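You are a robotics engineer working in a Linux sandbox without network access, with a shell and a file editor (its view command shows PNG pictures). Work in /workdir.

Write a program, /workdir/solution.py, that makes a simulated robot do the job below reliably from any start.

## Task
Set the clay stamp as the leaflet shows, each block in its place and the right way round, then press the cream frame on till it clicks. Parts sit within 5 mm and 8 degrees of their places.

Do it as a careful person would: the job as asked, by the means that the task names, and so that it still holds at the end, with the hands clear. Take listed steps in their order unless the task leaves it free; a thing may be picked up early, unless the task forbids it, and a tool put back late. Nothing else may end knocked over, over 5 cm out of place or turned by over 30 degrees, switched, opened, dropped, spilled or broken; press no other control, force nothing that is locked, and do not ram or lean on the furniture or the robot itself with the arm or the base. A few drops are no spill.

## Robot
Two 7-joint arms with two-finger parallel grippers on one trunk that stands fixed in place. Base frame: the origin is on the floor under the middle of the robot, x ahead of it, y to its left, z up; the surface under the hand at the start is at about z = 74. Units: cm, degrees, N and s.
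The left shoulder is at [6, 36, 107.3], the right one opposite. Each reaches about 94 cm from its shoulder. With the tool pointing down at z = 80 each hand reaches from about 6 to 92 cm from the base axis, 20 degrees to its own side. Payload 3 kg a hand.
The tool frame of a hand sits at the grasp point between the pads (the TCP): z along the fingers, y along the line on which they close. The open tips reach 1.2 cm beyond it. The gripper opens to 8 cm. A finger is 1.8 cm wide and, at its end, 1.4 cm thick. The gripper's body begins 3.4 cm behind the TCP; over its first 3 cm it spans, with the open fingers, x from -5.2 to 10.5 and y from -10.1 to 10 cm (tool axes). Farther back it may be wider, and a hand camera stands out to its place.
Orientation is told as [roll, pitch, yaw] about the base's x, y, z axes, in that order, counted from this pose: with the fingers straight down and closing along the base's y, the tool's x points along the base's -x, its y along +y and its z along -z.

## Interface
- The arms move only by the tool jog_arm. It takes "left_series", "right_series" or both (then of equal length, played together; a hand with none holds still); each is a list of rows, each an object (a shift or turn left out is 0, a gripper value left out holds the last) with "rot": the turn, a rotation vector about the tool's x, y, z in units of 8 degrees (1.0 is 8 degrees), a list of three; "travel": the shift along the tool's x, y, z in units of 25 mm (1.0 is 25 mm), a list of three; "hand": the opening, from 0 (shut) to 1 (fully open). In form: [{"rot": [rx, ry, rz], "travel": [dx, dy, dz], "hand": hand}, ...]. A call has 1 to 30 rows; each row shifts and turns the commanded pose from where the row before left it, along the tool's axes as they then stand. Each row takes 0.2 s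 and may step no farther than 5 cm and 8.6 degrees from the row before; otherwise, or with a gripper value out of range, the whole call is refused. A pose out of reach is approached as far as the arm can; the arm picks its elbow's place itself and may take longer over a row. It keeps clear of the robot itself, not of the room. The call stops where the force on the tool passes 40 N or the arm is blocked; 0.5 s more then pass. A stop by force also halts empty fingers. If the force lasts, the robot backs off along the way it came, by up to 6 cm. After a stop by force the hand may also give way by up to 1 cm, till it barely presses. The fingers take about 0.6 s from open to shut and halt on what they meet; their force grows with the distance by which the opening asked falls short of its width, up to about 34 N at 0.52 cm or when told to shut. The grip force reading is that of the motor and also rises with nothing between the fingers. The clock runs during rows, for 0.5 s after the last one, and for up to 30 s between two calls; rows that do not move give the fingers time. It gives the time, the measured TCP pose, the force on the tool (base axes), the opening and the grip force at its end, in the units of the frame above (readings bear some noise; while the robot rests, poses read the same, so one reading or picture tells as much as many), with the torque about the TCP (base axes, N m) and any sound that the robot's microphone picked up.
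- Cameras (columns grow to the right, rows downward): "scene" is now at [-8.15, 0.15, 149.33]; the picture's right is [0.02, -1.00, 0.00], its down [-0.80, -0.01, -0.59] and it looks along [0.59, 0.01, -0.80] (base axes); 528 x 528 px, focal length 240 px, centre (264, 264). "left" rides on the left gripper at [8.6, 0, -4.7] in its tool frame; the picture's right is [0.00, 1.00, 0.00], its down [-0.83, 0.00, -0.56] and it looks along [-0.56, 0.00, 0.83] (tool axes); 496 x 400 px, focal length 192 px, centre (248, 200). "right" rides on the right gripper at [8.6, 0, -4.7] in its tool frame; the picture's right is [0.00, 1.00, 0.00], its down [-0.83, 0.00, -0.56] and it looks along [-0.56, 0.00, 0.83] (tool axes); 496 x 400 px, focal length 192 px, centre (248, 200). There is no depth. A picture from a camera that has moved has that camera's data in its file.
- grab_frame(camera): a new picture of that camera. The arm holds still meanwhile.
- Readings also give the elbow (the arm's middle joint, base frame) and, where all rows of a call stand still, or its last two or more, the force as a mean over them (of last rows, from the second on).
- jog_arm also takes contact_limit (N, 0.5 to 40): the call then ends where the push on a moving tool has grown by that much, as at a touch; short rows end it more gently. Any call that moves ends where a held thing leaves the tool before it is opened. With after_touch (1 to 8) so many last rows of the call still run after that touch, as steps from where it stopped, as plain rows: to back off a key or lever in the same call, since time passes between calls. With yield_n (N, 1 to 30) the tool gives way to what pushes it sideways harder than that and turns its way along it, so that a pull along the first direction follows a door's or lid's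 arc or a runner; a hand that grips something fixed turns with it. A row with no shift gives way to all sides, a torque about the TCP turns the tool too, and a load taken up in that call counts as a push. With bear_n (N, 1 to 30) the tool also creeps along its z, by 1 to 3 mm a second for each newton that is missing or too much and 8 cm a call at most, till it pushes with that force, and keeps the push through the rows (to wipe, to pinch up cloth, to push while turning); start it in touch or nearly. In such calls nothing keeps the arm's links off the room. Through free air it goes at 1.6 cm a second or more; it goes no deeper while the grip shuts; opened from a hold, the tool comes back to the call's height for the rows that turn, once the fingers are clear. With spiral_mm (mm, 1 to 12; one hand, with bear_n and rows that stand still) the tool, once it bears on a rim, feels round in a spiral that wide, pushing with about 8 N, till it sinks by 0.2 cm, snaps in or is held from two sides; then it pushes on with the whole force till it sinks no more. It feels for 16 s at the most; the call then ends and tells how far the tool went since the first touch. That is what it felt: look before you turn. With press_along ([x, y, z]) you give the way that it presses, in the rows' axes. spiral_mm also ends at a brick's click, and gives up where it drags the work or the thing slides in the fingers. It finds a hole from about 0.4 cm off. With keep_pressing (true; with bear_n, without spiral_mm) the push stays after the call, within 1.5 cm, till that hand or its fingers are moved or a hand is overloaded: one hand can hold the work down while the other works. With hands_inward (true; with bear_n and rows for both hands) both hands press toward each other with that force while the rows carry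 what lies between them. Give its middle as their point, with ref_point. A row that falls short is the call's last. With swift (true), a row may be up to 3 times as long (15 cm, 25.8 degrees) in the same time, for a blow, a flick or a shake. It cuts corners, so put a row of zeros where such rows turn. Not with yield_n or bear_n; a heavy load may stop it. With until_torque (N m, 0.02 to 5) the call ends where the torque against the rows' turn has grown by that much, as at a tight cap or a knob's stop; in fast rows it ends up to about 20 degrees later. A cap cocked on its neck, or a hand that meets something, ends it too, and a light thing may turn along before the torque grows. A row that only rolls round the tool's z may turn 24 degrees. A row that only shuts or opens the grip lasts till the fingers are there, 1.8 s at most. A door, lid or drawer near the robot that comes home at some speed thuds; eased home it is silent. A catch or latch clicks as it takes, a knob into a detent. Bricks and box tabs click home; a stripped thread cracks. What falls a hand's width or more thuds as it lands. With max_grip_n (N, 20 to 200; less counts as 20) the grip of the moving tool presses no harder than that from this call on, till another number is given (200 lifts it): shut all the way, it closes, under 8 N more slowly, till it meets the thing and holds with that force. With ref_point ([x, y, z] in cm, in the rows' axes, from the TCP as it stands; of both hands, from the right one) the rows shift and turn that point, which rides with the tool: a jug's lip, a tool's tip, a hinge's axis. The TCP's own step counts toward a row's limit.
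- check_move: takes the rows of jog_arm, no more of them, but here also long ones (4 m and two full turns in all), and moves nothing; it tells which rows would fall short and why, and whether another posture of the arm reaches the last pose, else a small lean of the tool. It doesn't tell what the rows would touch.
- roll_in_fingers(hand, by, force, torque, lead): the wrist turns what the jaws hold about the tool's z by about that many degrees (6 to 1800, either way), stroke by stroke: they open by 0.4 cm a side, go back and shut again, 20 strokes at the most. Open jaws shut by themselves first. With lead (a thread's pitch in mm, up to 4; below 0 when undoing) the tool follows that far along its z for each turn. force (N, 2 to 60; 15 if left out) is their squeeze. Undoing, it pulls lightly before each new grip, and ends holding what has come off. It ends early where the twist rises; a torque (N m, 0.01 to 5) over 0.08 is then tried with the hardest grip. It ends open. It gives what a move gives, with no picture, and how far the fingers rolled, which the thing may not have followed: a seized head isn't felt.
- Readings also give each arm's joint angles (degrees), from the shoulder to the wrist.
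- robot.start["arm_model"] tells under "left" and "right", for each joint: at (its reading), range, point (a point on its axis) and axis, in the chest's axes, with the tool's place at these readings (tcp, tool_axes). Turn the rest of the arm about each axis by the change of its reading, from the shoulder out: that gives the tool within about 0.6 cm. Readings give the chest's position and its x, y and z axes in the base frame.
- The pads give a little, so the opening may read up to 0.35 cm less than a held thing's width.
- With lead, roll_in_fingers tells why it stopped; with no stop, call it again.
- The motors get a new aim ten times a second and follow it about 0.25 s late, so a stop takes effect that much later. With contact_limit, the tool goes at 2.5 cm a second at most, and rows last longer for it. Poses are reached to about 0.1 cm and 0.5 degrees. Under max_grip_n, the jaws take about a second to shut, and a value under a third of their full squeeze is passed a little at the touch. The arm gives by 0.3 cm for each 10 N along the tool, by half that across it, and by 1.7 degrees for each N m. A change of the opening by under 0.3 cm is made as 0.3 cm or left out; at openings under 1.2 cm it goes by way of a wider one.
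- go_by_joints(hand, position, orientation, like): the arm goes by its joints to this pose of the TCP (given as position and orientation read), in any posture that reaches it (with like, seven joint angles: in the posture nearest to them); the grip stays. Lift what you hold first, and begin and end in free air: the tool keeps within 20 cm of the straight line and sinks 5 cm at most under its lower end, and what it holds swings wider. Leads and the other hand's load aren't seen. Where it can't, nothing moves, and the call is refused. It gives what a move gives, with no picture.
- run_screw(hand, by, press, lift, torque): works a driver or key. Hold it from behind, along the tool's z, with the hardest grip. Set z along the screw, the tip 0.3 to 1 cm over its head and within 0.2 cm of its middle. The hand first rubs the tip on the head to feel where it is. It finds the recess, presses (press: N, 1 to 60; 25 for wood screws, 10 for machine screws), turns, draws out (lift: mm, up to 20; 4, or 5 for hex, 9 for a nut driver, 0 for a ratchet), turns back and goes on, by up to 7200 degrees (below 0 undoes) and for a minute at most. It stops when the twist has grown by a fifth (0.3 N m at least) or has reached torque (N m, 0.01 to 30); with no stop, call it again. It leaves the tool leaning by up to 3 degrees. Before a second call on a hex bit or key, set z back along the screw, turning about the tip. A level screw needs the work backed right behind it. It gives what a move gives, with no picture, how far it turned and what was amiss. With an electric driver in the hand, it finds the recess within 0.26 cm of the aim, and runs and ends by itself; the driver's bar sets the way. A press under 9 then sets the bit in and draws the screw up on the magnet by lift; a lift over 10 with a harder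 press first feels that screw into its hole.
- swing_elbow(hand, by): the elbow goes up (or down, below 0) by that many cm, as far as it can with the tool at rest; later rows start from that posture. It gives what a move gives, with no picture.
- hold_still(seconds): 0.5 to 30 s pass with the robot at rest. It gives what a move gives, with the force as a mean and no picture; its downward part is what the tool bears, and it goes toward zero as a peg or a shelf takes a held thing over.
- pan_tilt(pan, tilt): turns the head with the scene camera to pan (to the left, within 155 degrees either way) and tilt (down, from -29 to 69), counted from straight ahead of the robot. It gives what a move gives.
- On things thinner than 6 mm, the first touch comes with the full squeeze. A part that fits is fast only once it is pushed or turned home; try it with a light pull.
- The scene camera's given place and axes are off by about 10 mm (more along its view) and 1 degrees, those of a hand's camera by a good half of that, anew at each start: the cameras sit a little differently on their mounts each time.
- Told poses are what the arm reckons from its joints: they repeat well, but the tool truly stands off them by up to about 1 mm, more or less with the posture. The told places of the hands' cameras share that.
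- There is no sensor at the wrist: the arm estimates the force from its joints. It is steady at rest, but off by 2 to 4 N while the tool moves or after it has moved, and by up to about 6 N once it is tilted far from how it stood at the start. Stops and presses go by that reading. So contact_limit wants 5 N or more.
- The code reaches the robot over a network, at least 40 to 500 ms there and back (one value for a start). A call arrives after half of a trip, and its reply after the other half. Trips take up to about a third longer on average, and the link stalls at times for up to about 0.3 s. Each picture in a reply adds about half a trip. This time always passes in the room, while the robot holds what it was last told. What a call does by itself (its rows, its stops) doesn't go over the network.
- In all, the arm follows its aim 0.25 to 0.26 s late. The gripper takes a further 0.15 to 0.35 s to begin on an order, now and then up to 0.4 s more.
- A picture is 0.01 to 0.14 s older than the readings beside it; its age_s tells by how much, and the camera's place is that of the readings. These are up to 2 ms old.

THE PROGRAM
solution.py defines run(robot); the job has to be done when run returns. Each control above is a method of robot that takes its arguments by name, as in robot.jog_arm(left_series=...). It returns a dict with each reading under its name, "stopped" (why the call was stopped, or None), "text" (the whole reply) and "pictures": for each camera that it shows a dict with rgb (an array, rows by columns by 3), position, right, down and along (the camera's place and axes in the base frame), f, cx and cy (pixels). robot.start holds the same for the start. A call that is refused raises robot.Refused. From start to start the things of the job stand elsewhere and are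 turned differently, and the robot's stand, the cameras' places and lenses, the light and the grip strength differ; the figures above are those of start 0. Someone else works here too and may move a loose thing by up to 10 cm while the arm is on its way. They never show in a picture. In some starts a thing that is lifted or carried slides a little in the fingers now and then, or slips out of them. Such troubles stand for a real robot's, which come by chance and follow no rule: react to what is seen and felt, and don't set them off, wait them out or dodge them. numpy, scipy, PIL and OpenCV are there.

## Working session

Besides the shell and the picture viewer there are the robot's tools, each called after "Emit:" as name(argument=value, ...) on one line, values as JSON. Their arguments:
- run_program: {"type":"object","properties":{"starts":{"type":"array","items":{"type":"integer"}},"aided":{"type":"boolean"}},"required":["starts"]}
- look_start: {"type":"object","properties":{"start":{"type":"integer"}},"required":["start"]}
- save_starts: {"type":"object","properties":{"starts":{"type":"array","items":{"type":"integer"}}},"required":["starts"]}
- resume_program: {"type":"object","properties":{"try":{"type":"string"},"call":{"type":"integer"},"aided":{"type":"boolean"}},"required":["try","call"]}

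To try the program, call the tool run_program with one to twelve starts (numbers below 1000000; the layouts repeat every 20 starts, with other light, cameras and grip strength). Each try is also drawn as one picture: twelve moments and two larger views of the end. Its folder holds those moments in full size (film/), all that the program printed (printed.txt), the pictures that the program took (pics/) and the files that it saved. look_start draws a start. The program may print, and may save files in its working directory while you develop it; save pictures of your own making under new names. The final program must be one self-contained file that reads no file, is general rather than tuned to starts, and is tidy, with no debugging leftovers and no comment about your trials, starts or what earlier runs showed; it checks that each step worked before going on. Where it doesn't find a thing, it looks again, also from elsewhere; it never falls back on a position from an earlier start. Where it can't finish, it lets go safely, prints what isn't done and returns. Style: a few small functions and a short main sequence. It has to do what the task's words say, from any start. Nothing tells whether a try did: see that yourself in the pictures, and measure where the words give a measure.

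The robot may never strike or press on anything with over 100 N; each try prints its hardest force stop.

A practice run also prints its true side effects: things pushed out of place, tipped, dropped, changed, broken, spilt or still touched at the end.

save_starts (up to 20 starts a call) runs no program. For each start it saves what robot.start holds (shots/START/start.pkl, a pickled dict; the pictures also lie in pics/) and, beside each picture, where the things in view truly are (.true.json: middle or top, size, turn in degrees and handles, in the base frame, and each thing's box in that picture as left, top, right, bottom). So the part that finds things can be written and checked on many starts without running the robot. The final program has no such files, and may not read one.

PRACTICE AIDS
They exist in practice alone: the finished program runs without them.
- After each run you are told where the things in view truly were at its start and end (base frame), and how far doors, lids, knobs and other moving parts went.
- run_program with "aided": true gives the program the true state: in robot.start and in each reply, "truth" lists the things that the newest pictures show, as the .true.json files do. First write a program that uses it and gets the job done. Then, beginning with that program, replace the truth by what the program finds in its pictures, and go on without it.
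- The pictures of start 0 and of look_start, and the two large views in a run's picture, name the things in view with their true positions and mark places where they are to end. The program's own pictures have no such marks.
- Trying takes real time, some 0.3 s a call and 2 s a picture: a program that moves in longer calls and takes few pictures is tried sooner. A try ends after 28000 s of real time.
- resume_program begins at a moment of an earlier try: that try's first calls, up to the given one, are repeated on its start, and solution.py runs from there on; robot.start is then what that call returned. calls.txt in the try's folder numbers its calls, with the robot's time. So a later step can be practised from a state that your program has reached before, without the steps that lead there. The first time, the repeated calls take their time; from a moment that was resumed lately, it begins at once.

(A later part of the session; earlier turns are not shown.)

```bash
cd /workdir && wc -l see.py act.py job.py && cat see.py
```

```text
  425 see.py
  396 act.py
  250 job.py
 1071 total
"""Sets the clay stamp's blocks into the steel bed as the leaflet shows and presses the frame on."""
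import contextlib
import functools
import itertools

import cv2
import numpy as np
from numpy.linalg import inv, norm
from scipy.optimize import least_squares, minimize, nnls
from scipy.signal import find_peaks
from scipy.spatial.transform import Rotation
from scipy.stats import siegelslopes

TABLE = 74.0


# ---------------------------------------------------------------- poses (4 x 4; cm and degrees)

def pose(at=(0, 0, 0), turn=(0, 0, 0)):
    T = np.eye(4)
    T[:3, :3], T[:3, 3] = Rotation.from_euler("xyz", turn, degrees=True).as_matrix(), at
    return T


def shift(x=0, y=0, z=0, roll=0, pitch=0, yaw=0):
    return pose((x, y, z), (roll, pitch, yaw))


def parts(T):
    """x, y, z, roll, pitch and yaw of a pose."""
    return np.append(T[:3, 3], Rotation.from_matrix(T[:3, :3]).as_euler("xyz", degrees=True))


def apply(T, points):
    return np.asarray(points, float) @ T[:3, :3].T + T[:3, 3]


def grid(*axes):
    return np.array(list(itertools.product(*axes)), float)


# ---------------------------------------------------------------- shapes of the parts

def rectangle(hx, hy, z, cut):
    return ([[(cut - hx, y, z), (hx - cut, y, z)] for y in (-hy, hy)]
            + [[(x, cut - hy, z), (x, hy - cut, z)] for x in (-hx, hx)])


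def arc(rx, ry, x=0, y=0, start=0, end=360, n=17):
    a = np.radians(np.linspace(start, end, n))
    return np.column_stack([x + rx * np.cos(a), y + ry * np.sin(a)])


def box(hx, hy, low, high, x=0, y=0):
    return grid((x - hx, x + hx), (y - hy, y + hy), (low, high))


def walls(hx, hy, ix, iy, low, high):
    return ([box(hx, (hy - iy) / 2, low, high, y=s * (hy + iy) / 2) for s in (-1, 1)]
            + [box((hx - ix) / 2, hy, low, high, x=s * (hx + ix) / 2) for s in (-1, 1)])


class Shape:
    """Points along a thing's edges, and the boxes that make up its body."""

    def __init__(self, lines, boxes=()):
        points, tangents = [], []
        for a, b in np.array(lines, float):
            n = round(7 * norm(b - a) ** 0.5)
            points += [a + (b - a) * (i + 0.5) / n for i in range(n)]
            tangents += [(b - a) / norm(b - a)] * n
        self.points, self.tangents, self.boxes = np.array(points), np.array(tangents), list(boxes)


PAD = np.array([[(.93, 4, .9), (.93, 4.8, .9)], [(.93, 4.89, .8), (.93, 4.89, -.4)],
                [(.8, 4.89, -.51), (-.8, 4.89, -.51)], [(-.93, 4.8, -.51), (-.93, 4.1, -.51)],
                [(-.93, 4.91, -.74), (-.93, 5.57, -2.02)], [(.93, 5.38, .8), (.93, 5.38, -.4)]])
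FINGERS = Shape([*PAD, *PAD * (1, -1, 1)])
FINGER_BODY = [box(1, .75, -.6, 1.15, y=.7), np.vstack([box(1, .35, -.6, -.5, y=1.1), box(1, .55, -2.2, -2, y=2.1)]),
               box(1.1, .9, -4, -2, y=1.85)]
CAMERA = pose((8.56, 0, -4.7), (-34.22, 0, 90))
HOLES = [np.pad(arc(.47, .47, x, n=11)[i:i + 2], ((0, 0), (0, 1)), constant_values=1.2)
         for x in (-10.45, 10.45) for i in range(10)]
BED = Shape(rectangle(11.6, 2.97, 2, .6) + rectangle(9.06, 1.54, 1.97, .1) + rectangle(9.08, 1.555, 1.2, .1),
            walls(11.5, 2.9, 9.1, 1.58, 0, 1.94))
FRAME = Shape(rectangle(11.6, 2.5, 1.17, .6) + rectangle(9.15, 1.28, 1.2, .1) + rectangle(9.15, 1.28, 0, .1) + HOLES,
              walls(11.5, 2.4, 9.18, 1.31, .03, 1.15))
FRAME_LEVELS = ((1.2, 0), (.7, 15), (.7, -15), (0, 0), (2.3, 0), (4.35, 0))
FLAT_SLACK, FRAME_SLACK = (1, 1, 0, 0, 0, 2), (1, 1, .3, 5, 2, 2)
SHEET = np.array([(-21, 12.4, 26.5), (-21, 0, 0), (21, 0, 0), (21, 12.4, 26.5)])
LEAFLET = Shape(list(zip(SHEET, SHEET[1:])))

# The signs as seen from above (mirrored), and each block's hue in degrees and depth of colour.
STROKES = {
    "I": [[(0, -.8), (0, .8)]],
    "T": [[(0, -.8), (0, .8)], [(-.5, .8), (.5, .8)]],
    "V": [[(-.5, .8), (0, -.8), (.5, .8)]],
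    "A": [[(-.5, -.8), (0, .8), (.5, -.8)], [(-.33, -.3), (.33, -.3)]],
    "E": [[(-.5, .8), (.5, .8), (.5, -.8), (-.5, -.8)], [(.5, 0), (-.3, 0)]],
    "R": [[(.5, -.8), (.5, .8), *arc(.42, .4, 0, .4, 90, 270, 7), (.5, 0)], [(.05, 0), (-.5, -.8)]],
    "C": [arc(.55, .8, -.05, 0, -135, 135)],
    "O": [arc(.48, .85)],
}
SIGNS = {name: np.array([[(*(end + dot), z) for end in ends for dot in arc(.16, .16, n=9) for z in (2.9, 3.15)]
                         for line in lines for ends in zip(line, line[1:])]) for name, lines in STROKES.items()}
SIGNS["star"] = np.array([[(*dot, z) for dot in [*arc(1, 1, 0, 0, a - 22.5, a + 22.5, 3) * [[.38], [.76], [.38]], (0, 0)]
                           for z in (2.9, 3.15)] for a in range(0, 360, 45)])
HUES = {"E": (83, 1.05), "R": (59, .75), "C": (31, .68), "O": (-12, .37),
        "V": (-62, .43), "I": (-110, .6), "T": (-146, .58), "A": (163, .41)}
FOOT = np.vstack([box(.76, 1.37, 0, 0), box(.885, 1.5, .13, .7)])
BODY = np.vstack([box(.885, 1.2, .7, 2.7), box(.76, 1.08, 2.85, 2.85)])
TOP = box(.82, 1.14, 2.8, 2.8)


# ---------------------------------------------------------------- pictures

class View:
    """A hand camera's picture, where it was taken from, and the pixels that show the table."""

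    def __init__(self, picture, mounts, opening):
        told = np.eye(4)
        told[:3, :3] = Rotation.from_matrix(np.array([picture[k] for k in ("right", "down", "along")]).T).as_matrix()
        told[:3, 3] = picture["position"]
        self.tool = told @ inv(mounts[0])
        self.camera = self.tool @ mounts[1]
        self.focal, self.centre = picture["f"], np.array([picture["cx"], picture["cy"]]) - 0.5
        self.rgb = cv2.GaussianBlur(np.asarray(picture["rgb"], np.float32), (0, 0), 0.6)
        self.tone = np.log(self.rgb + 25)
        self.free = np.ones(self.rgb.shape[:2], np.uint8)
        if opening is not None:
            for piece, side in itertools.product(FINGER_BODY, (-1, 1)):
                self.cover(self.tool, (piece + (0, opening / 2, 0)) * (1, side, 1))
            self.cover(self.tool, box(2.2, 10, -4, -3.4))

    def colours(self):
        """Each pixel's lightness and its colour as a complex number, both counted from the table's."""
        spots = grid(range(28, 90, 2), range(-45, 45, 2), [TABLE])
        spots = spots[self.sees(spots)]
        table = np.median(sample(self.rgb, self.pixels(spots)) if len(spots) else self.rgb.reshape(-1, 3), axis=0)
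        tone = np.log((self.rgb + 12) / (table + 12))
        return tone.mean(2), tone @ np.array([.707 + .408j, -.707 + .408j, -.816j], np.complex64)

    def pixels(self, points):
        q = apply(inv(self.camera), points)
        return self.centre + self.focal * q[..., :2] / np.maximum(q[..., 2:], 0.1)

    def ground(self, uv, z):
        """Where the rays of these pixels meet the height z."""
        ray = np.insert((np.asarray(uv) - self.centre) / self.focal, 2, 1, axis=-1) @ self.camera[:3, :3].T
        return self.camera[:3, 3] + ray * (z - self.camera[2, 3]) / np.minimum(ray[..., 2:], -1e-3)

    def cover(self, place, corners):
        hull = cv2.convexHull(self.pixels(apply(place, corners)).astype(np.int32))
        cv2.fillConvexPoly(self.free, hull, 0)
        cv2.polylines(self.free, [hull], True, 0, 4)

    def sees(self, points, solids=()):
        uv = self.pixels(points)
        seen = ((uv > 3) & (uv < 2 * self.centre - 3)).all(1) & (sample(self.free, uv)[:, 0] > 0)
        for place, boxes in solids:
            start = apply(inv(place), points)
            ray = apply(inv(place), self.camera[:3, 3]) - start + 1e-9
            for corners in boxes:
                a, b = (corners.min(0) - start) / ray, (corners.max(0) - start) / ray
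                near, far = np.minimum(a, b).max(1), np.maximum(a, b).min(1)
                seen &= (near > far) | (far < 0) | (near > 1)
        return seen


def sample(image, uv):
    spots = uv.reshape(-1, uv.shape[-2], 2).astype(np.float32)
    return cv2.remap(image, spots, None, cv2.INTER_LINEAR).reshape(*uv.shape[:-1], -1)


# ---------------------------------------------------------------- finding things by their edges

def search(shape, view, spots, turns, blur, count=1):
    """The poses, out of all spots with all turns, at which most of the shape's edges lie along the picture's."""
    slope = cv2.Sobel(view.tone, -1, 1, 0) + 1j * cv2.Sobel(view.tone, -1, 0, 1)
    field = view.free * (slope ** 2).sum(2) / ((abs(slope) ** 2).sum(2) + 0.3 ** 2)
    field = cv2.GaussianBlur(np.dstack([field.real, field.imag]).astype(np.float32), (0, 0), blur)
    pick, scores = np.linspace(0, len(shape.points) - 1, 48).astype(int), []
    for turn in turns:
        back = (inv(view.camera) @ pose(turn=turn))[:3, :3].T
        q = apply(inv(view.camera), spots).astype(np.float32)[:, None] + (shape.points[pick] @ back).astype(np.float32)
        flat, t = (q[..., 0] + 1j * q[..., 1]) / np.maximum(q[..., 2], 0.1), shape.tangents[pick] @ back
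        along = (t[:, 0] + 1j * t[:, 1]).astype(np.complex64) - flat * t[:, 2].astype(np.float32) + 1e-6
        edges = sample(field, view.centre + view.focal * np.dstack([flat.real, flat.imag]))
        scores.append(-((edges[..., 0] + 1j * edges[..., 1]) * along.conj() / along).real.sum(1))
    best, score, turn = [], np.max(scores, axis=0), np.argmax(scores, axis=0)
    for _ in range(count):
        i = np.argmax(score)
        best.append(pose(spots[i], turns[turn[i]]))
        score[norm(spots - spots[i], axis=1) < 4] = -np.inf
    return best


def find_edges(view, shape, place, radius, solids):
    """For each visible point of the shape, the picture's edge nearby: its pixel, normal and strength."""
    points = apply(place, shape.points)
    seen = np.flatnonzero(view.sees(points, [(place, shape.boxes), *solids]))
    if not len(seen):
        return seen, np.zeros((0, 2)), np.zeros((0, 2)), np.zeros(0)
    uv = view.pixels(points[seen])
    along = view.pixels(apply(place, (shape.points + 0.01 * shape.tangents)[seen])) - uv
    along /= norm(along, axis=1, keepdims=True) + 1e-9
    normal = along[:, ::-1] * (1, -1)
    offsets = np.arange(-radius - 1, radius + 1.1, 0.5)
    line = uv[:, None] + offsets[:, None] * normal[:, None]
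    profile = sum(sample(view.tone, line + t * along[:, None]) for t in (-1, 0, 1)) / 3
    slope = norm(profile[:, 2:] - profile[:, :-2], axis=2)
    before, middle, after = slope[:, :-2], slope[:, 1:-1], slope[:, 2:]
    offsets = offsets[2:-2] + 0.25 * np.clip((after - before) / (2 * middle - before - after + 1e-9), -1, 1)
    strength = (middle >= np.maximum(before, after)) * middle ** 2 / (middle ** 2 + 0.06 ** 2)
    best = np.arange(len(seen)), np.argmax(strength * np.exp(-(offsets / radius) ** 2), axis=1)
    return seen, uv + offsets[best][:, None] * normal, normal, strength[best]


def fit(shape, place, views, slack, radii=(6, 4, 3, 2, 2), solids=()):
    """Pulls the shape onto the pictures' edges. Gives its pose and the share of its edges that match."""
    slack, x = np.array(slack, float), np.zeros(6)
    free = np.flatnonzero(slack)

    def misses(x):
        points = apply(place @ shift(*x), shape.points)
        return np.concatenate([((view.pixels(points[i]) - at) * normal).sum(1)
                               for view, (i, at, normal, _) in zip(views, found)])

    for radius in radii:
        found = [find_edges(view, shape, place @ shift(*x), radius, solids) for view in views]
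        strength, miss = np.concatenate([f[3] for f in found]), misses(x)
        slopes = np.array([misses(x + 1e-3 * np.eye(6)[k]) - miss for k in free]).T / 1e-3
        step = np.zeros(len(free))
        for _ in range(8):
            weighted = slopes.T * strength / (1 + ((miss + slopes @ step) / (radius / 4)) ** 2) ** 2
            step = np.linalg.solve(weighted @ slopes + np.diag(slack[free] ** -2),
                                   -weighted @ miss - x[free] / slack[free] ** 2)
        x[free] += step
    return place @ shift(*x), np.sum(strength * np.exp(-misses(x) ** 2)) / max(len(miss), 60)


def calibrate(pictures, tools):
    """Where a camera is told to sit on its hand, and where it really does, going by the open fingers in its pictures."""
    told = CAMERA.copy()
    told[:3, 3] = np.mean([apply(inv(tool), picture["position"]) for picture, tool in zip(pictures, tools)], axis=0)
    view = View(dict(pictures[0], rgb=np.mean([p["rgb"] for p in pictures], axis=0)), (told, told), None)
    view.camera = CAMERA
    offsets = grid(np.linspace(-1.4, 1.4, 27), np.linspace(-1.4, 1.4, 27), np.linspace(-3, 3, 41)) @ CAMERA[:3, :3].T
    start, = search(FINGERS, view, offsets, [(0, 0, 0)], 1.2)
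    fingers, share = fit(FINGERS, start, [view], (1, 1, 1, .8, .8, .8), (4, 3, 2, 2))
    return (told, inv(fingers) @ CAMERA), share


def home_in(shape, near, view, reach=2, levels=((0, 0),), slack=FLAT_SLACK):
    """Fits a shape that lies roughly at a pose, at one of these levels (height and roll)."""
    x, y, _, _, _, yaw = parts(near)
    steps, tries = np.linspace(-reach, reach, 17), []
    for z, roll in levels:
        turns = grid([roll], [0], yaw + np.linspace(-3, 3, 9) * reach)
        start, = search(shape, view, grid(x + steps, y + steps, [TABLE + z]), turns, 1)
        tries.append(fit(shape, start, [view], slack, (3, 2, 2)))
    return max(tries, key=lambda t: t[1])


def find_leaflet(views):
    spots, turns = grid(np.arange(68, 104, .8), np.arange(-30, 22, 1.2), [TABLE]), grid([0], [0], range(-114, -65, 3))
    return max((fit(LEAFLET, home_in(LEAFLET, near, view)[0], views, FLAT_SLACK, (4, 3, 3))
                for view in views for near in search(LEAFLET, view, spots, turns, 2, 2)), key=lambda t: t[1])


def steel(view, place):
    """How much bluer than the table a long part's rails are: about 1 for the bed and 0 for the frame."""
    rails = view.pixels(apply(place, grid(range(-9, 10), (-2, 2), [1.6])))
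    return np.clip(-np.median(sample(view.colours[1].imag.astype(np.float32), rails)) / 0.08 - 0.7, 0, 1)


def find_long_parts(views):
    """The poses of the bed and the frame, each still open to a half turn."""
    spots, turns = grid(np.arange(30, 92, 1), np.arange(-32, 32, 1), [TABLE]), grid([0], [0], range(0, 180, 6))
    beds, frames = [], []
    for view in views:
        for near in search(BED, view, spots, turns, 2.5, 3):
            for shape, found, tint, how in ((BED, beds, 0.2, ()), (FRAME, frames, -0.2, (2, FRAME_LEVELS, FRAME_SLACK))):
                place, share = home_in(shape, near, view, *how)
                found.append((share * view.sees(apply(place, shape.points)).mean() + tint * steel(view, place), place))
    return [max(found, key=lambda t: t[0])[1] for found in (beds, frames)]


def stripe_side(view, bed):
    """The bed's pose turned so that the red stripe is on its -y wall, told from a view of either wall."""
    side = np.sign(apply(inv(bed), view.camera[:3, 3])[1])
    wall = view.pixels(apply(bed, grid(range(-5, 6), [3 * side], [1.5])))
    red = np.median(sample(view.colours[1].real.astype(np.float32), wall)) > 0.22
    return bed if red == (side < 0) else bed @ shift(yaw=180)


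# ---------------------------------------------------------------- finding blocks by colour and outline

def ink(view, name):
    """How strongly each pixel has the block's colour, and which pixels can tell."""
    light, colour = view.colours
    if name == "star":
        return -light, view.free * cv2.erode((abs(colour) < 0.3).astype(np.uint8), np.ones((4, 4)))
    hue, depth = HUES[name]
    turned = colour * np.exp(-1j * np.radians(hue))
    spread = abs(np.angle(turned + 0.1, deg=True))
    return np.clip(turned.real / depth * np.clip((21 - spread) / 9, 0, 1), 0, 0.8), view.free


def patches(view, name, thick=0):
    """The spots over the table with a patch of the block's colour and size, at least so thick, and their strengths."""
    def square(side):
        return np.ones([2 * round(side / 2 * view.focal / (view.camera[2, 3] - TABLE)) + 1] * 2)
    image, valid = ink(view, name)
    if name == "star":
        image = cv2.morphologyEx(image, cv2.MORPH_TOPHAT, square(5)) - 0.2
    inked = cv2.morphologyEx((image > (0.5 if thick else 0.33)) * valid, cv2.MORPH_OPEN, np.ones((2, 2)))
    mask = cv2.morphologyEx(cv2.morphologyEx(inked, cv2.MORPH_CLOSE, square(0.7)), cv2.MORPH_OPEN, square(thick))
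    count, labels, stats, centres = cv2.connectedComponentsWithStats(mask)
    for i, spot in zip(range(1, count), view.ground(centres[1:], TABLE + 1.5)):
        size = stats[i, 4] * (apply(inv(view.camera), spot)[2] / view.focal) ** 2
        if 1.5 < size < 25 and spot[0] > 24 and abs(spot[1]) < 52 and norm(spot[:2]) < 91.5:
            yield spot, np.percentile(image[labels == i], 60)


class Patch:
    """The part of a picture round a block, to be compared with drawings of that block."""

    def __init__(self, view, name, middle):
        self.view, self.name = view, name
        uv = view.pixels(middle + box(2, 2, -2, 2))
        self.corner = np.clip(uv.min(0), 0, 2 * view.centre - 8).astype(int)
        self.size = np.clip(uv.max(0), self.corner + 8, 2 * view.centre).astype(int) - self.corner
        window = tuple(slice(a, a + n) for a, n in zip(self.corner[::-1], self.size[::-1]))
        self.ink, self.valid = (image[window].astype(np.float32) for image in ink(view, name))
        self.seen = self.detail(self.ink)

    def detail(self, image):
        """The image without its slow shading."""
        total, weight = (cv2.GaussianBlur(m, (0, 0), min(self.size.max() / 16, 4)) for m in (image * self.valid, self.valid))
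        return self.valid * (image - total / (weight + 1e-6))

    def draw(self, place):
        """Masks of the block's body, its top and its sign."""
        body, top, sign = np.zeros((3, *4 * self.size[::-1]), np.uint8)
        outlines = [(body, FOOT), (body, BODY)]
        if apply(inv(place), self.view.camera[:3, 3])[2] > 3.2:
            outlines += [(top, TOP), *((sign, stroke) for stroke in SIGNS[self.name])]
        for mask, corners in outlines:
            dots = (self.view.pixels(apply(place, corners)) - self.corner + 0.5) * 64 - 8
            cv2.fillConvexPoly(mask, cv2.convexHull(dots.astype(np.int32)), 255, shift=4)
        return [cv2.GaussianBlur(cv2.resize(mask, self.size, interpolation=cv2.INTER_AREA) / np.float32(255), (0, 0), 0.9)
                for mask in (body & ~sign, top & ~sign, sign)]

    def likeness(self, place):
        """How much of the patch the block explains at this pose, from 0 to 1."""
        masks = self.draw(place)
        body, top, sign = (self.detail(mask).ravel() for mask in masks)
        _, rest = nnls(np.column_stack([body, body - 0.7 * top, body + top, body + sign * (0.7 if self.name == "E" else -1)]), self.seen.ravel())
        filled = np.sum(masks[0] * self.valid * self.ink) / (np.sum(masks[0] * self.valid) + 1)
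        return (1 - (rest / (norm(self.seen) + 1e-6)) ** 2) * np.clip(filled / 0.4, 0, 1)

    def slide(self, place):
        """The pose shifted level to where its drawing best matches the patch, and how well it does."""
        drawing, reach = self.detail(self.draw(place)[0]), self.size.max() // 6
        _, best, _, at = cv2.minMaxLoc(cv2.matchTemplate(np.pad(self.seen, reach), drawing, cv2.TM_CCORR))
        middle = apply(place, (0, 0, 1.5))
        moved = self.view.ground(self.view.pixels(middle) + at - reach, middle[2])
        return pose(moved - middle) @ place, best / (norm(drawing) + 1e-6)

    def refine(self, place, steps, axes=None):
        """Climbs to the best pose nearby; steps are the first moves tried along and about the given axes."""
        axes = pose(apply(place, (0, 0, 1.5))) if axes is None else axes
        moves = np.diag(np.array(steps, float))[np.flatnonzero(steps)]

        def moved(x):
            return axes @ shift(*x @ moves) @ inv(axes) @ place
        best = minimize(lambda x: -self.likeness(moved(x)), np.zeros(len(moves)), method="Nelder-Mead",
                        options=dict(initial_simplex=np.eye(len(moves) + 1, len(moves), -1), xatol=0.05, fatol=1e-3))
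        return moved(best.x), -best.fun


def find_block(view, name, spot, rests):
    """The best pose of a block with its middle near a spot, resting in one of these ways, and its likeness."""
    patch, tries = Patch(view, name, spot), []
    for rest, half in itertools.product(rests, (0, 180)):
        starts = [patch.slide(shift(*spot - (0, 0, 1.5), yaw=half + yaw) @ rest) for yaw in range(0, 180, 12)]
        tries.append(patch.refine(max(starts, key=lambda t: t[1])[0], (.15, .15, 0, 0, 0, 6)))
    return max(tries, key=lambda t: t[1])


def held_block(view, place):
    """How a block has slid and tipped in the fingers, from where its near face begins and ends; None if unseen."""
    eye = apply(inv(place), view.camera[:3, 3])
    face, heights = 0.885 * np.sign(eye[0]), np.arange(-2.6, 4, 0.02)
    strip = view.pixels(apply(place, grid([face], np.linspace(-.9, .9, 9), heights)))
    tone = sample(view.tone, strip).reshape(9, -1, 3).mean(0)
    step = tone[6:] - tone[:-6]
    low = max((h for h in heights[3 + find_peaks(norm(step, axis=1), 0.12)[0]] if h < 1), default=None)
    if low is None:
        return None
    darkening = (0.02 - step.mean(1)) * np.exp(-((heights[3:-3] - low - 2.8) / 0.35) ** 2)
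    high, axes = heights[3 + np.argmax(darkening)], inv(place) @ view.tool

    def moved(x):
        return axes @ shift(x=x[0], z=x[1], pitch=x[2]) @ inv(axes)

    def misses(x):
        rays = apply(moved(x), [(face * .97, 0, .1), (face * .86, 0, 2.85)]) - eye
        return np.append((eye[2] + rays[:, 2] * (face - eye[0]) / rays[:, 0] - (low, high)) / 0.05, x / (.05, 1, 2))
    return place @ moved(least_squares(misses, np.zeros(3)).x)


def read_sign(view, place, name, aside):
    """How well the sign of a block near this pose matches, and how far along x and y from the pose it lies."""
    xs, ys = np.arange(-1.5, 1.51, .05), np.arange(-1.1 - aside, 1.11 + aside, .05)
    seen = sample(view.tone, view.pixels(apply(place, grid(xs, ys, [3.15]))).reshape(len(xs), -1, 2)).mean(2)
    drawing = np.zeros((33, 45), np.float32)
    for stroke in SIGNS[name]:
        cv2.fillConvexPoly(drawing, cv2.convexHull(np.int32(np.round(stroke[:, 1::-1] / .05 + (22, 16)))), -1 if name == "E" else 1)
    around = np.float32(cv2.GaussianBlur(abs(drawing), (0, 0), 3) > 0.04)
    matches = cv2.matchTemplate(seen, cv2.GaussianBlur(drawing, (0, 0), 2), cv2.TM_CCOEFF_NORMED, mask=around)
    _, match, _, (j, i) = cv2.minMaxLoc(np.nan_to_num(matches, posinf=0))
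    return match, xs[i + 16], ys[j + 22]
```

```bash
cd /workdir && cat act.py
```

```text
from see import *  # dev
def note(*a, **k): pass  # dev


# ---------------------------------------------------------------- the arms

DOWN = np.diag([-1.0, 1, -1, 1])
HAND = np.vstack([grid((-2.2, 2.2), np.linspace(-10.1, 10.1, 15), [-3.4]), grid((-5.2, 9), (-1.7, 0, 1.7), [-4.6]),
                  box(.1, 1.6, -7, -6, x=10.5), box(3, 10.3, -10, -6)])
FINGER = np.vstack([grid((-.93, 0, .93), (0, .7, 1.4), (1.2, 0)), grid((-1, 0, 1), (1.6, 2.6), [-2])])


class Trouble(Exception):
    """A step did not work out."""


class Awkward(Trouble):
    """A thing can't be taken properly as it lies."""


def raised(T, by):
    return shift(z=by) @ T


def heading(T):
    return np.degrees(np.arctan2(-T[0, 1], T[1, 1]))


def lean(T):
    return np.degrees(np.arccos(min(abs(T[2, 2]), 1)))


def outline(corners):
    """Points all over the middle plane of a box."""
    return grid(*(np.linspace(a, b, int(b - a) + 2) for a, b in zip(corners[0, :2], corners[-1, :2])), [corners[-1, 2] / 2])


def wrap(angle):
    return (angle + 180) % 360 - 180


def apart(A, B):
    """The distance and the angle between two poses."""
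    return norm(A[:3, 3] - B[:3, 3]), np.degrees(Rotation.from_matrix(A[:3, :3].T @ B[:3, :3]).magnitude())


def clearance(points, solids):
    """How far the points stay outside all these solids."""
    return min((np.maximum(corners.min(0) - local, local - corners.max(0)).max(1).min()
                for place, boxes in solids for local in [apply(inv(place), points)] for corners in boxes), default=np.inf)


class Arm:
    def __init__(self, robot, name, side):
        self.robot, self.name, self.side, self.reading = robot, name, side, robot.start
        self.shoulder = np.array([6, 36 * side, 107.3])
        self.home = shift(40, 42 * side, 100) @ DOWN
        self.aim, self.mounts, self.load, self.clicked = self.tool(), None, None, False

    def read(self, key):
        return self.reading[f"{self.name}_{key}"]

    def tool(self):
        return pose(self.read("position"), self.read("orientation")) @ DOWN

    def twist(self, T):
        """How far the last joint stands from the middle of its range."""
        x, y, _ = T[:3, 3] - self.shoulder
        return wrap(heading(T) - np.degrees(np.arctan2(y, x)) + 45 * self.side)

    def strain(self, T):
        """A cost for holding the tool at this pose; infinite if it is out of reach."""
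        wrist = apply(T, (0, 0, -20.7)) - self.shoulder
        along = wrist @ T[:3, 2]
        stretch, twist = np.hypot(along, np.sqrt(wrist @ wrist - along ** 2) - 8.8), abs(self.twist(T))
        if stretch > 70.3 or twist > 157:
            return np.inf
        return max(stretch - 64, 0) / 4 + max(twist - 120, 0) / 40

    def way(self, goals, step=4.5):
        """Poses from the present aim through the goals, turning the way round that the wrist allows."""
        poses = [self.aim]
        for goal in goals:
            start = poses[-1]
            turn = self.twist(goal) - self.twist(start)
            turn += wrap(heading(goal) - heading(start) - turn)
            rest = Rotation.from_matrix((shift(yaw=turn) @ start)[:3, :3].T @ goal[:3, :3]).as_rotvec()
            count = int(max(apart(start, goal)[0] / step, (abs(turn) + np.degrees(norm(rest))) / 8)) + 1
            for t in np.arange(1, count + 1) / count:
                T = shift(yaw=turn * t) @ start
                T[:3, :3] = T[:3, :3] @ Rotation.from_rotvec(rest * t).as_matrix()
                T[:3, 3] = start[:3, 3] + t * (goal[:3, 3] - start[:3, 3])
                poses.append(T)
        return poses

    def jog(self, rows, **how):
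        self.reading = self.robot.jog_arm(**{f"{self.name}_series": rows}, **how)
        self.clicked |= any(sound in str(self.reading.get("heard")) for sound in ("snap", "click"))
        return not self.reading["stopped"]

    def move(self, *goals, step=4.5, opening=None, **how):
        """Moves through the goals. Tells whether it got there; only a guarded move may end short."""
        poses = self.way(goals, step)
        rows = [{"travel": (d[:3, 3] / 2.5).tolist(),
                 "rot": (Rotation.from_matrix(d[:3, :3]).as_rotvec(degrees=True) / 8).tolist()}
                for d in (inv(a) @ b for a, b in zip(poses, poses[1:]))]
        if opening:
            rows[0]["hand"] = opening / 8
        arrived = all(self.jog(rows[i:i + 30], **how) for i in range(0, len(rows), 30))
        distance, angle = apart(self.tool(), poses[-1])
        note("move", self.name, parts(poses[-1] @ DOWN), "err", parts(inv(poses[-1]) @ self.tool()), "F", self.read("force"), self.read("opening"), self.read("joint angles"), self.reading["stopped"], self.reading.get("heard"))  # dev
        arrived = arrived and distance < 1 and angle < 4
        self.aim = poses[-1] if arrived else self.tool()
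        if not arrived and not how:
            raise Trouble(self.reading["stopped"] or "the hand fell short of its aim")
        return arrived

    def straighten(self):
        """At its home, brings the elbow back up if it has wandered."""
        if abs(self.read("joint angles")[2]) > 20:
            x, y, z, *turn = parts(self.home @ DOWN).tolist()
            self.reading = self.robot.go_by_joints(hand=self.name, position=[x, y, z], orientation=turn,
                                                   like=[-10 * self.side, -31, 0, 160, 0, 51, -10 * self.side])
            self.aim = self.home
            note("straighten", self.read("joint angles"), parts(inv(self.home) @ self.tool()))  # dev

    def fingers(self, opening):
        self.jog([{"hand": opening / 8}])
        note("fingers", self.read("opening"), self.read("grip_force"), self.read("force"), self.reading["stopped"], self.reading.get("heard"))  # dev
        return self.read("opening")

    def picture(self):
        return self.robot.grab_frame(camera=self.name)["pictures"][self.name]

    def look(self):
        view = View(self.picture(), self.mounts, self.read("opening"))
        note("look", self.name, "tool-aim", parts(inv(self.aim) @ view.tool), "tool-reading", parts(inv(self.tool()) @ view.tool), view=view)  # dev
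        self.aim = view.tool
        return view


# ---------------------------------------------------------------- what is known of the table

WORD = ["star", "O", "V", "I", "T", "A", "E", "R", "C", "star"]
ORDER = [9, 8, 7, 6, 5, 0, 1, 2, 3, 4]
SLOTS = [shift(x=np.sign(k - 4.5) * (8.18 - 1.78 * min(k, 9 - k)) if k != 4 else -.89, z=1.2) for k in range(10)]
SEAT = shift(z=2.1)
BLOCK_BOX, BED_BOX, FRAME_BOX = box(.89, 1.5, 0, 3.15), box(11.6, 3, 0, 2), box(11.6, 2.5, 0, 1.2)
UPRIGHT = [np.eye(4)]
TIPPED = [shift(z=.89, pitch=90) @ shift(z=-1.5), shift(z=1.37, roll=98.5) @ shift(z=-1.5)]
ON_EDGE = [shift(z=.3, roll=roll, pitch=pitch) for roll, pitch in ((0, 15), (0, -15), (15, 0), (-15, 0))]
LOOKOUTS = [(42, 12, 101, 12), (50, 22, 103, 25), (66, 20, 102, 10), (58, 12, 98, -10)]


class Thing:
    """A loose part: its name, its pose and the box round it."""

    def __init__(self, name, place):
        self.name, self.place, self.box = name, place, FRAME_BOX if name == "frame" else BLOCK_BOX

    def middle(self):
        return apply(self.place, self.box.mean(0))


class Scene:
    def __init__(self, robot):
        self.arms = [Arm(robot, "left", 1), Arm(robot, "right", -1)]
        self.leaflet = self.bed = self.frame = self.rest = None
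        self.blocks, self.filled = [], set()
        self.dice = np.random.default_rng(0)

    def backdrop(self):
        return [(self.leaflet @ shift(roll=-25.1), [box(21, 4, 0, 29.3, y=4)])] if self.leaflet is not None else []

    def stamp(self):
        return [(self.bed, [BED_BOX]), *((self.bed @ SLOTS[k], [BLOCK_BOX]) for k in self.filled)]

    def solids(self, but):
        return self.backdrop() + self.stamp() + [(t.place, [t.box]) for t in (self.frame, *self.blocks) if t is not but]

    def travel(self, arm, goal, opening=None):
        """Takes a hand to a pose in free air, round the leaflet and with the other hand out of the way."""
        for other in self.arms:
            if other is not arm and goal is not arm.home and apart(other.aim, other.home)[0] > 2:
                self.travel(other, other.home, 8)
        if abs(arm.read("joint angles")[2]) > 35 and arm.load is None and goal is not arm.home:
            self.travel(arm, arm.home)
        bulk = HAND if arm.load is None else np.vstack([HAND, apply(inv(arm.grip), arm.load.box)])
        goals = [goal]
        if min(clearance(apply(T, bulk), self.backdrop()) for T in arm.way(goals, 2)) < 0.2:
            goals = [shift(x=min(58 - T[0, 3], 0)) @ T for T in (arm.aim, goal)] + goals
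        arm.move(*goals, step=3 if arm.load else 4.5, opening=opening)
        if goal is arm.home:
            arm.straighten()

    def reach(self, poses, opening):
        """Takes a hand to whichever of these poses is easiest. Gives its arm."""
        cost, arm, T = min(((arm.strain(T) + lean(T) / 8 + apart(arm.aim, T)[0] / 100, arm, T)
                            for arm in self.arms for T in poses if clearance(apply(T, HAND), self.backdrop()) > 0.5),
                           key=lambda t: t[0], default=[np.inf] * 3)
        if cost == np.inf:
            raise Trouble("no hand can reach there")
        self.travel(arm, T, opening)
        return arm

    def look_at_bed(self, back):
        """Takes the bed's pose anew from a view across it, with the hand this far back from its middle."""
        view = self.reach([self.bed @ shift(z=10, yaw=turn) @ shift(x=0.15 * tilt - back, pitch=tilt) @ DOWN
                           for turn in (90, -90) for tilt in (0, -20)], 8).look()
        self.refit_bed(view)
        return view

    def frame_on_bed(self):
        rim = apply(self.frame.place, outline(FRAME_BOX))
        return len(self.filled) == 10 and clearance(rim, [(self.bed, [box(11.6, 3, 0, 9)])]) < 0.5

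    def crowds(self, spot):
        """Whether a block with its middle here lies on or against the bed or the frame."""
        return clearance([spot], [(self.bed, [BED_BOX]), (self.frame.place, [FRAME_BOX])]) < 2

    def mask(self, view):
        """Blanks out what could be mistaken for a block on the table."""
        view.cover(self.leaflet, SHEET)
        for place, (corners,) in self.stamp():
            view.cover(place, corners)

    def blots(self, view, name):
        """The solid patches of a block's colour in a close view, whatever it lies on, and their strengths."""
        view.cover(self.leaflet, SHEET)
        for k in self.filled & {0, 9}:
            view.cover(self.bed @ SLOTS[k], BLOCK_BOX)
        return patches(view, name, 0.8)

    def survey(self):
        """Looks over the whole table and finds everything afresh."""
        views = []
        for arm in self.arms:
            pictures, tools = [], []
            for x, y, z, pitch in LOOKOUTS + self.dice.uniform(-2, 2, (len(LOOKOUTS), 4)):
                self.travel(arm, shift(x, y * arm.side, z, pitch=pitch) @ DOWN, 8)
                pictures.append(arm.picture())
                tools.append(arm.tool())
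            if arm.mounts is None:
                mounts, share = calibrate(pictures, tools)
                note("mount", *[parts(inv(CAMERA) @ m) for m in mounts], share, **{arm.name + "_mount": mounts})  # dev
                if share < 0.5:
                    raise Trouble(f"the {arm.name} camera does not show its fingers clearly")
                arm.mounts = mounts
            views += [View(picture, arm.mounts, 8) for picture in pictures]
        self.leaflet, share = find_leaflet(views)
        note("leaflet", parts(self.leaflet), share)  # dev
        for view in views:
            view.cover(self.leaflet, SHEET)
        bed, frame = find_long_parts(views)
        self.frame = Thing("frame", fit(FRAME, frame, views, FRAME_SLACK)[0])
        note("frame", parts(self.frame.place))  # dev
        self.rest = self.frame.place if self.rest is None else self.rest
        if not self.frame_on_bed():
            self.bed = fit(BED, bed, views, FLAT_SLACK)[0]
            self.bed = stripe_side(self.look_at_bed(4), self.bed)
            note("bed", parts(self.bed))  # dev
            self.find_blocks(views, self.read_row())

    def find_blocks(self, views, close_view):
        """Finds the blocks that are still to be set, in views of the table and a close one of the bed."""
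        self.blocks, wanted = [], [WORD[k] for k in ORDER if k not in self.filled]
        for view in views:
            self.mask(view)
        for name in dict.fromkeys(wanted):
            sightings = [find_block(view, name, spot, UPRIGHT) for view in views for spot, _ in patches(view, name)]
            votes = [(place, likeness - 0.3) for place, likeness in sightings]
            votes += [(shift(*spot[:2], TABLE), 2 * (strength - 0.55))
                      for spot, strength in self.blots(close_view, name) if clearance([spot], self.stamp()) < 2]
            self.blocks += [Thing(name, place) for place in elect(votes)[:wanted.count(name)]]
        note("blocks", *[x for b in self.blocks for x in (b.name, parts(b.place)[[0, 1, 2, 5]])])  # dev

    def read_row(self):
        """Checks which places in the bed hold their block, the right way round and with no gap. Gives the view."""
        view, known, self.filled = self.look_at_bed(-5), self.filled | {-1, 10}, set()
        for k, name in enumerate(WORD):
            (match, x, y), (flipped, *_) = (read_sign(view, self.bed @ SLOTS[k] @ shift(yaw=yaw), name, 0.35) for yaw in (0, 180))
            if (k in known or {k - 1, k + 1} <= known) and match > max(0.5, flipped - 0.05) and abs(x) < 0.48:
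                self.filled.add(k)
            if match > .45 or k in known: note("row", name, match, flipped, x, y, k in self.filled)  # dev
        return view

    def refit_bed(self, view):
        bed, share = max((fit(BED, self.bed @ shift(x, y), [view], FLAT_SLACK, solids=self.stamp()[1:])
                          for x, y in grid((-.5, 0, .5), (-.5, 0, .5))), key=lambda t: t[1])
        note("refit bed", parts(inv(self.bed) @ bed), share)  # dev
        if share < 0.38:
            raise Trouble("the bed is not where it was")
        self.bed = bed

    def refit_row(self, view):
        """Takes the bed's pose anew from the signs of the full row, seen lengthwise through the frame's window."""
        signs = [(slot[0, 3], *read_sign(view, self.bed @ slot, name, 0.6)) for name, slot in zip(WORD, SLOTS) if name != "E"]
        note("signs", np.array(signs)[:, 1:].T.round(2).tolist())  # dev
        along, _, dx, dy = np.reshape([sign for sign in signs if sign[1] > 0.6], (-1, 4)).T
        if len(along) < 4:
            raise Trouble("the row is not where it was")
        slope, across = siegelslopes(dy, along)
        nearest = np.argsort(abs(along - apply(inv(self.bed), view.camera[:3, 3])[0]))[:4]
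        note("refit by signs", dx[nearest].mean(), across, np.degrees(slope))  # dev
        self.bed = self.bed @ shift(dx[nearest].mean(), across, yaw=np.degrees(slope))


def elect(votes):
    """Merges weighted sightings that lie close together. Gives their poses, the best supported first."""
    found = []
    for place, _ in sorted(votes, key=lambda t: -t[1]):
        if all(apart(place, other)[0] > 2 for _, other in found):
            found.append((sum(max(weight, 0) for other, weight in votes if apart(place, other)[0] <= 2), place))
    note("locate", *[f"{s:.2f}@{parts(p)[:3].round()}" for s, p in found if s > 0])  # dev
    return [place for support, place in sorted(found, key=lambda t: -t[0]) if support > 0.1]


# ---------------------------------------------------------------- choosing a grip

class Grip:
    """A way to hold a thing: the tool's pose on it, the width held and the opening to come down with."""

    def __init__(self, at, yaw, pitch, width, final, cost=0, play=0.3):
        self.tool, self.final, self.cost = pose(at, (0, pitch, yaw)) @ DOWN, final, cost
        self.width, self.play, self.opening = width, play, width + 2 * play + (1.4 if width > 4 else 0.6)
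        self.fingers = np.vstack([(FINGER + (0, gap / 2, 0)) * (1, side, 1) for gap in (self.opening, width) for side in (-1, 1)])


def tips(pitch):
    """How far under the TCP the fingers reach when the tool leans."""
    return 1.2 * np.cos(np.radians(pitch)) + 0.93 * abs(np.sin(np.radians(pitch)))


def block_grips(ahead):
    """Grips on a block that is to be slid this way along its x; the fingers stay behind its leading face."""
    for yaw, pitch in itertools.product((0, 90, 180, 270), (0, 15, -15, 30, -30, 42, -42)):
        across_y = yaw % 180 == 0
        yield Grip((-ahead * across_y * (0.2 + 0.012 * abs(pitch)), 0, 1.1 + tips(pitch)), yaw, pitch,
                   2.4 if across_y else 1.78, across_y and abs(pitch) < 20)
    for yaw, pitch in itertools.product((0, 90, 180, 270), (48, -48)):
        yield Grip(apply(shift(z=1.65, pitch=pitch, yaw=yaw), (0, 0, 1)), yaw, pitch, 1.78 if yaw % 180 else 2.4, False)


def rough_grips():
    """Wide grips on a block that may lie any way up; the lower and the nearer to its middle, the better."""
    for yaw, pitch, off, height in grid(range(0, 360, 45), (0, 25, -25), (0, .4, -.4, .8, -.8), (.15, 1.35, 2.15, 2.6, 4.5)):
        yield Grip(apply(shift(yaw=yaw), (off, 0, height + tips(pitch))), yaw, pitch, 3, True,
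                   2 * (height + abs(off)) + yaw % 90 / 20, play=1.5)


def frame_grips():
    for yaw, along, pitch in itertools.product((0, 180), (1.5, 4, -2), (0, 12, -12, 25, -25)):
        for y, width in ((0, 5), (1.89, 1.22), (-1.89, 1.22)):
            yield Grip((along if yaw else -along, y, 0.15 + tips(pitch)), yaw, pitch, width, y == 0 and pitch > -20,
                       abs(along - 1.5) / 2)


def grip_cost(arm, grip, place, solids):
    """The cost of holding a thing so at this pose; infinite if the hand can't be there."""
    T = place @ grip.tool
    cost = arm.strain(T) + lean(T) / 8 + grip.cost
    if cost < np.inf:
        hand, fingers = apply(T, HAND), apply(T, grip.fingers)
        room = min(clearance(hand, solids) - 0.4, hand[:, 2].min() - TABLE - 0.4, clearance(fingers, solids) + 0.05)
        cost = cost + 0.2 / (room + 0.1) if room > 0 and fingers[:, 2].min() > TABLE else np.inf
    return cost + apart(arm.aim, T)[0] / 200 + abs(arm.twist(T) - arm.twist(arm.aim)) / 600


def free_spots(scene, thing):
    """Poses on the bare table, within easy reach, at which a thing can be set down; the nearest first."""
    solids, yaw, rim = scene.solids(thing) + [(scene.rest, [box(10, 4, -1, 1)])], heading(thing.place), outline(thing.box)
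    spots = [shift(x, y, TABLE, yaw=yaw + turn) for x, y, turn in grid(range(42, 72, 4), range(-32, 33, 4), range(0, 360, 45))]
    spots.sort(key=lambda T: np.dot(apart(T, thing.place), (1, 0.1)))
    return (T for T in spots if clearance(apply(T, rim), solids) > 3.5)


def plan(scene, thing, grips, goal):
    """The arm, the grip and the thing's pose for the next move, and where to: the goal or else a better spot."""
    solids, holds = scene.solids(thing), list(itertools.product(scene.arms, grips))
    halves = [shift(yaw=yaw) for yaw in ((0, 180) if thing.name in ("frame", "star", "O", "I") else (0,))]
    picks = [(grip_cost(arm, grip, thing.place @ half, solids), arm, grip, half) for arm, grip in holds for half in halves]
    picks = sorted((pick for pick in picks if pick[0] < np.inf), key=lambda t: t[0])
    puts = {(arm, grip): grip_cost(arm, grip, goal, scene.backdrop()) for arm, grip in holds if grip.final}
    cost, arm, grip, half = min(((cost + puts.get((arm, grip), np.inf), arm, grip, half) for cost, arm, grip, half in picks),
                                key=lambda t: t[0], default=[np.inf] * 4)
    if cost < np.inf:
        return arm, grip, thing.place @ half, goal
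    easiest = sorted((hold for hold in puts if puts[hold] < np.inf), key=puts.get)[:4]
    handy = (spot for spot in free_spots(scene, thing)
             if any(arm.strain(spot @ half @ grip.tool) < 0.6 for arm, grip in easiest for half in halves))
    spots = list(itertools.islice(handy, 150))
    tilts = UPRIGHT + (ON_EDGE if thing is not scene.frame else [])
    for tilt, (_, arm, grip, half), spot in itertools.product(tilts, picks, spots):
        if grip_cost(arm, grip, spot @ tilt @ half, solids) < np.inf:
            return arm, grip, thing.place @ half, spot @ tilt @ half
    raise Awkward(f"no hand can take the {thing.name}")
```

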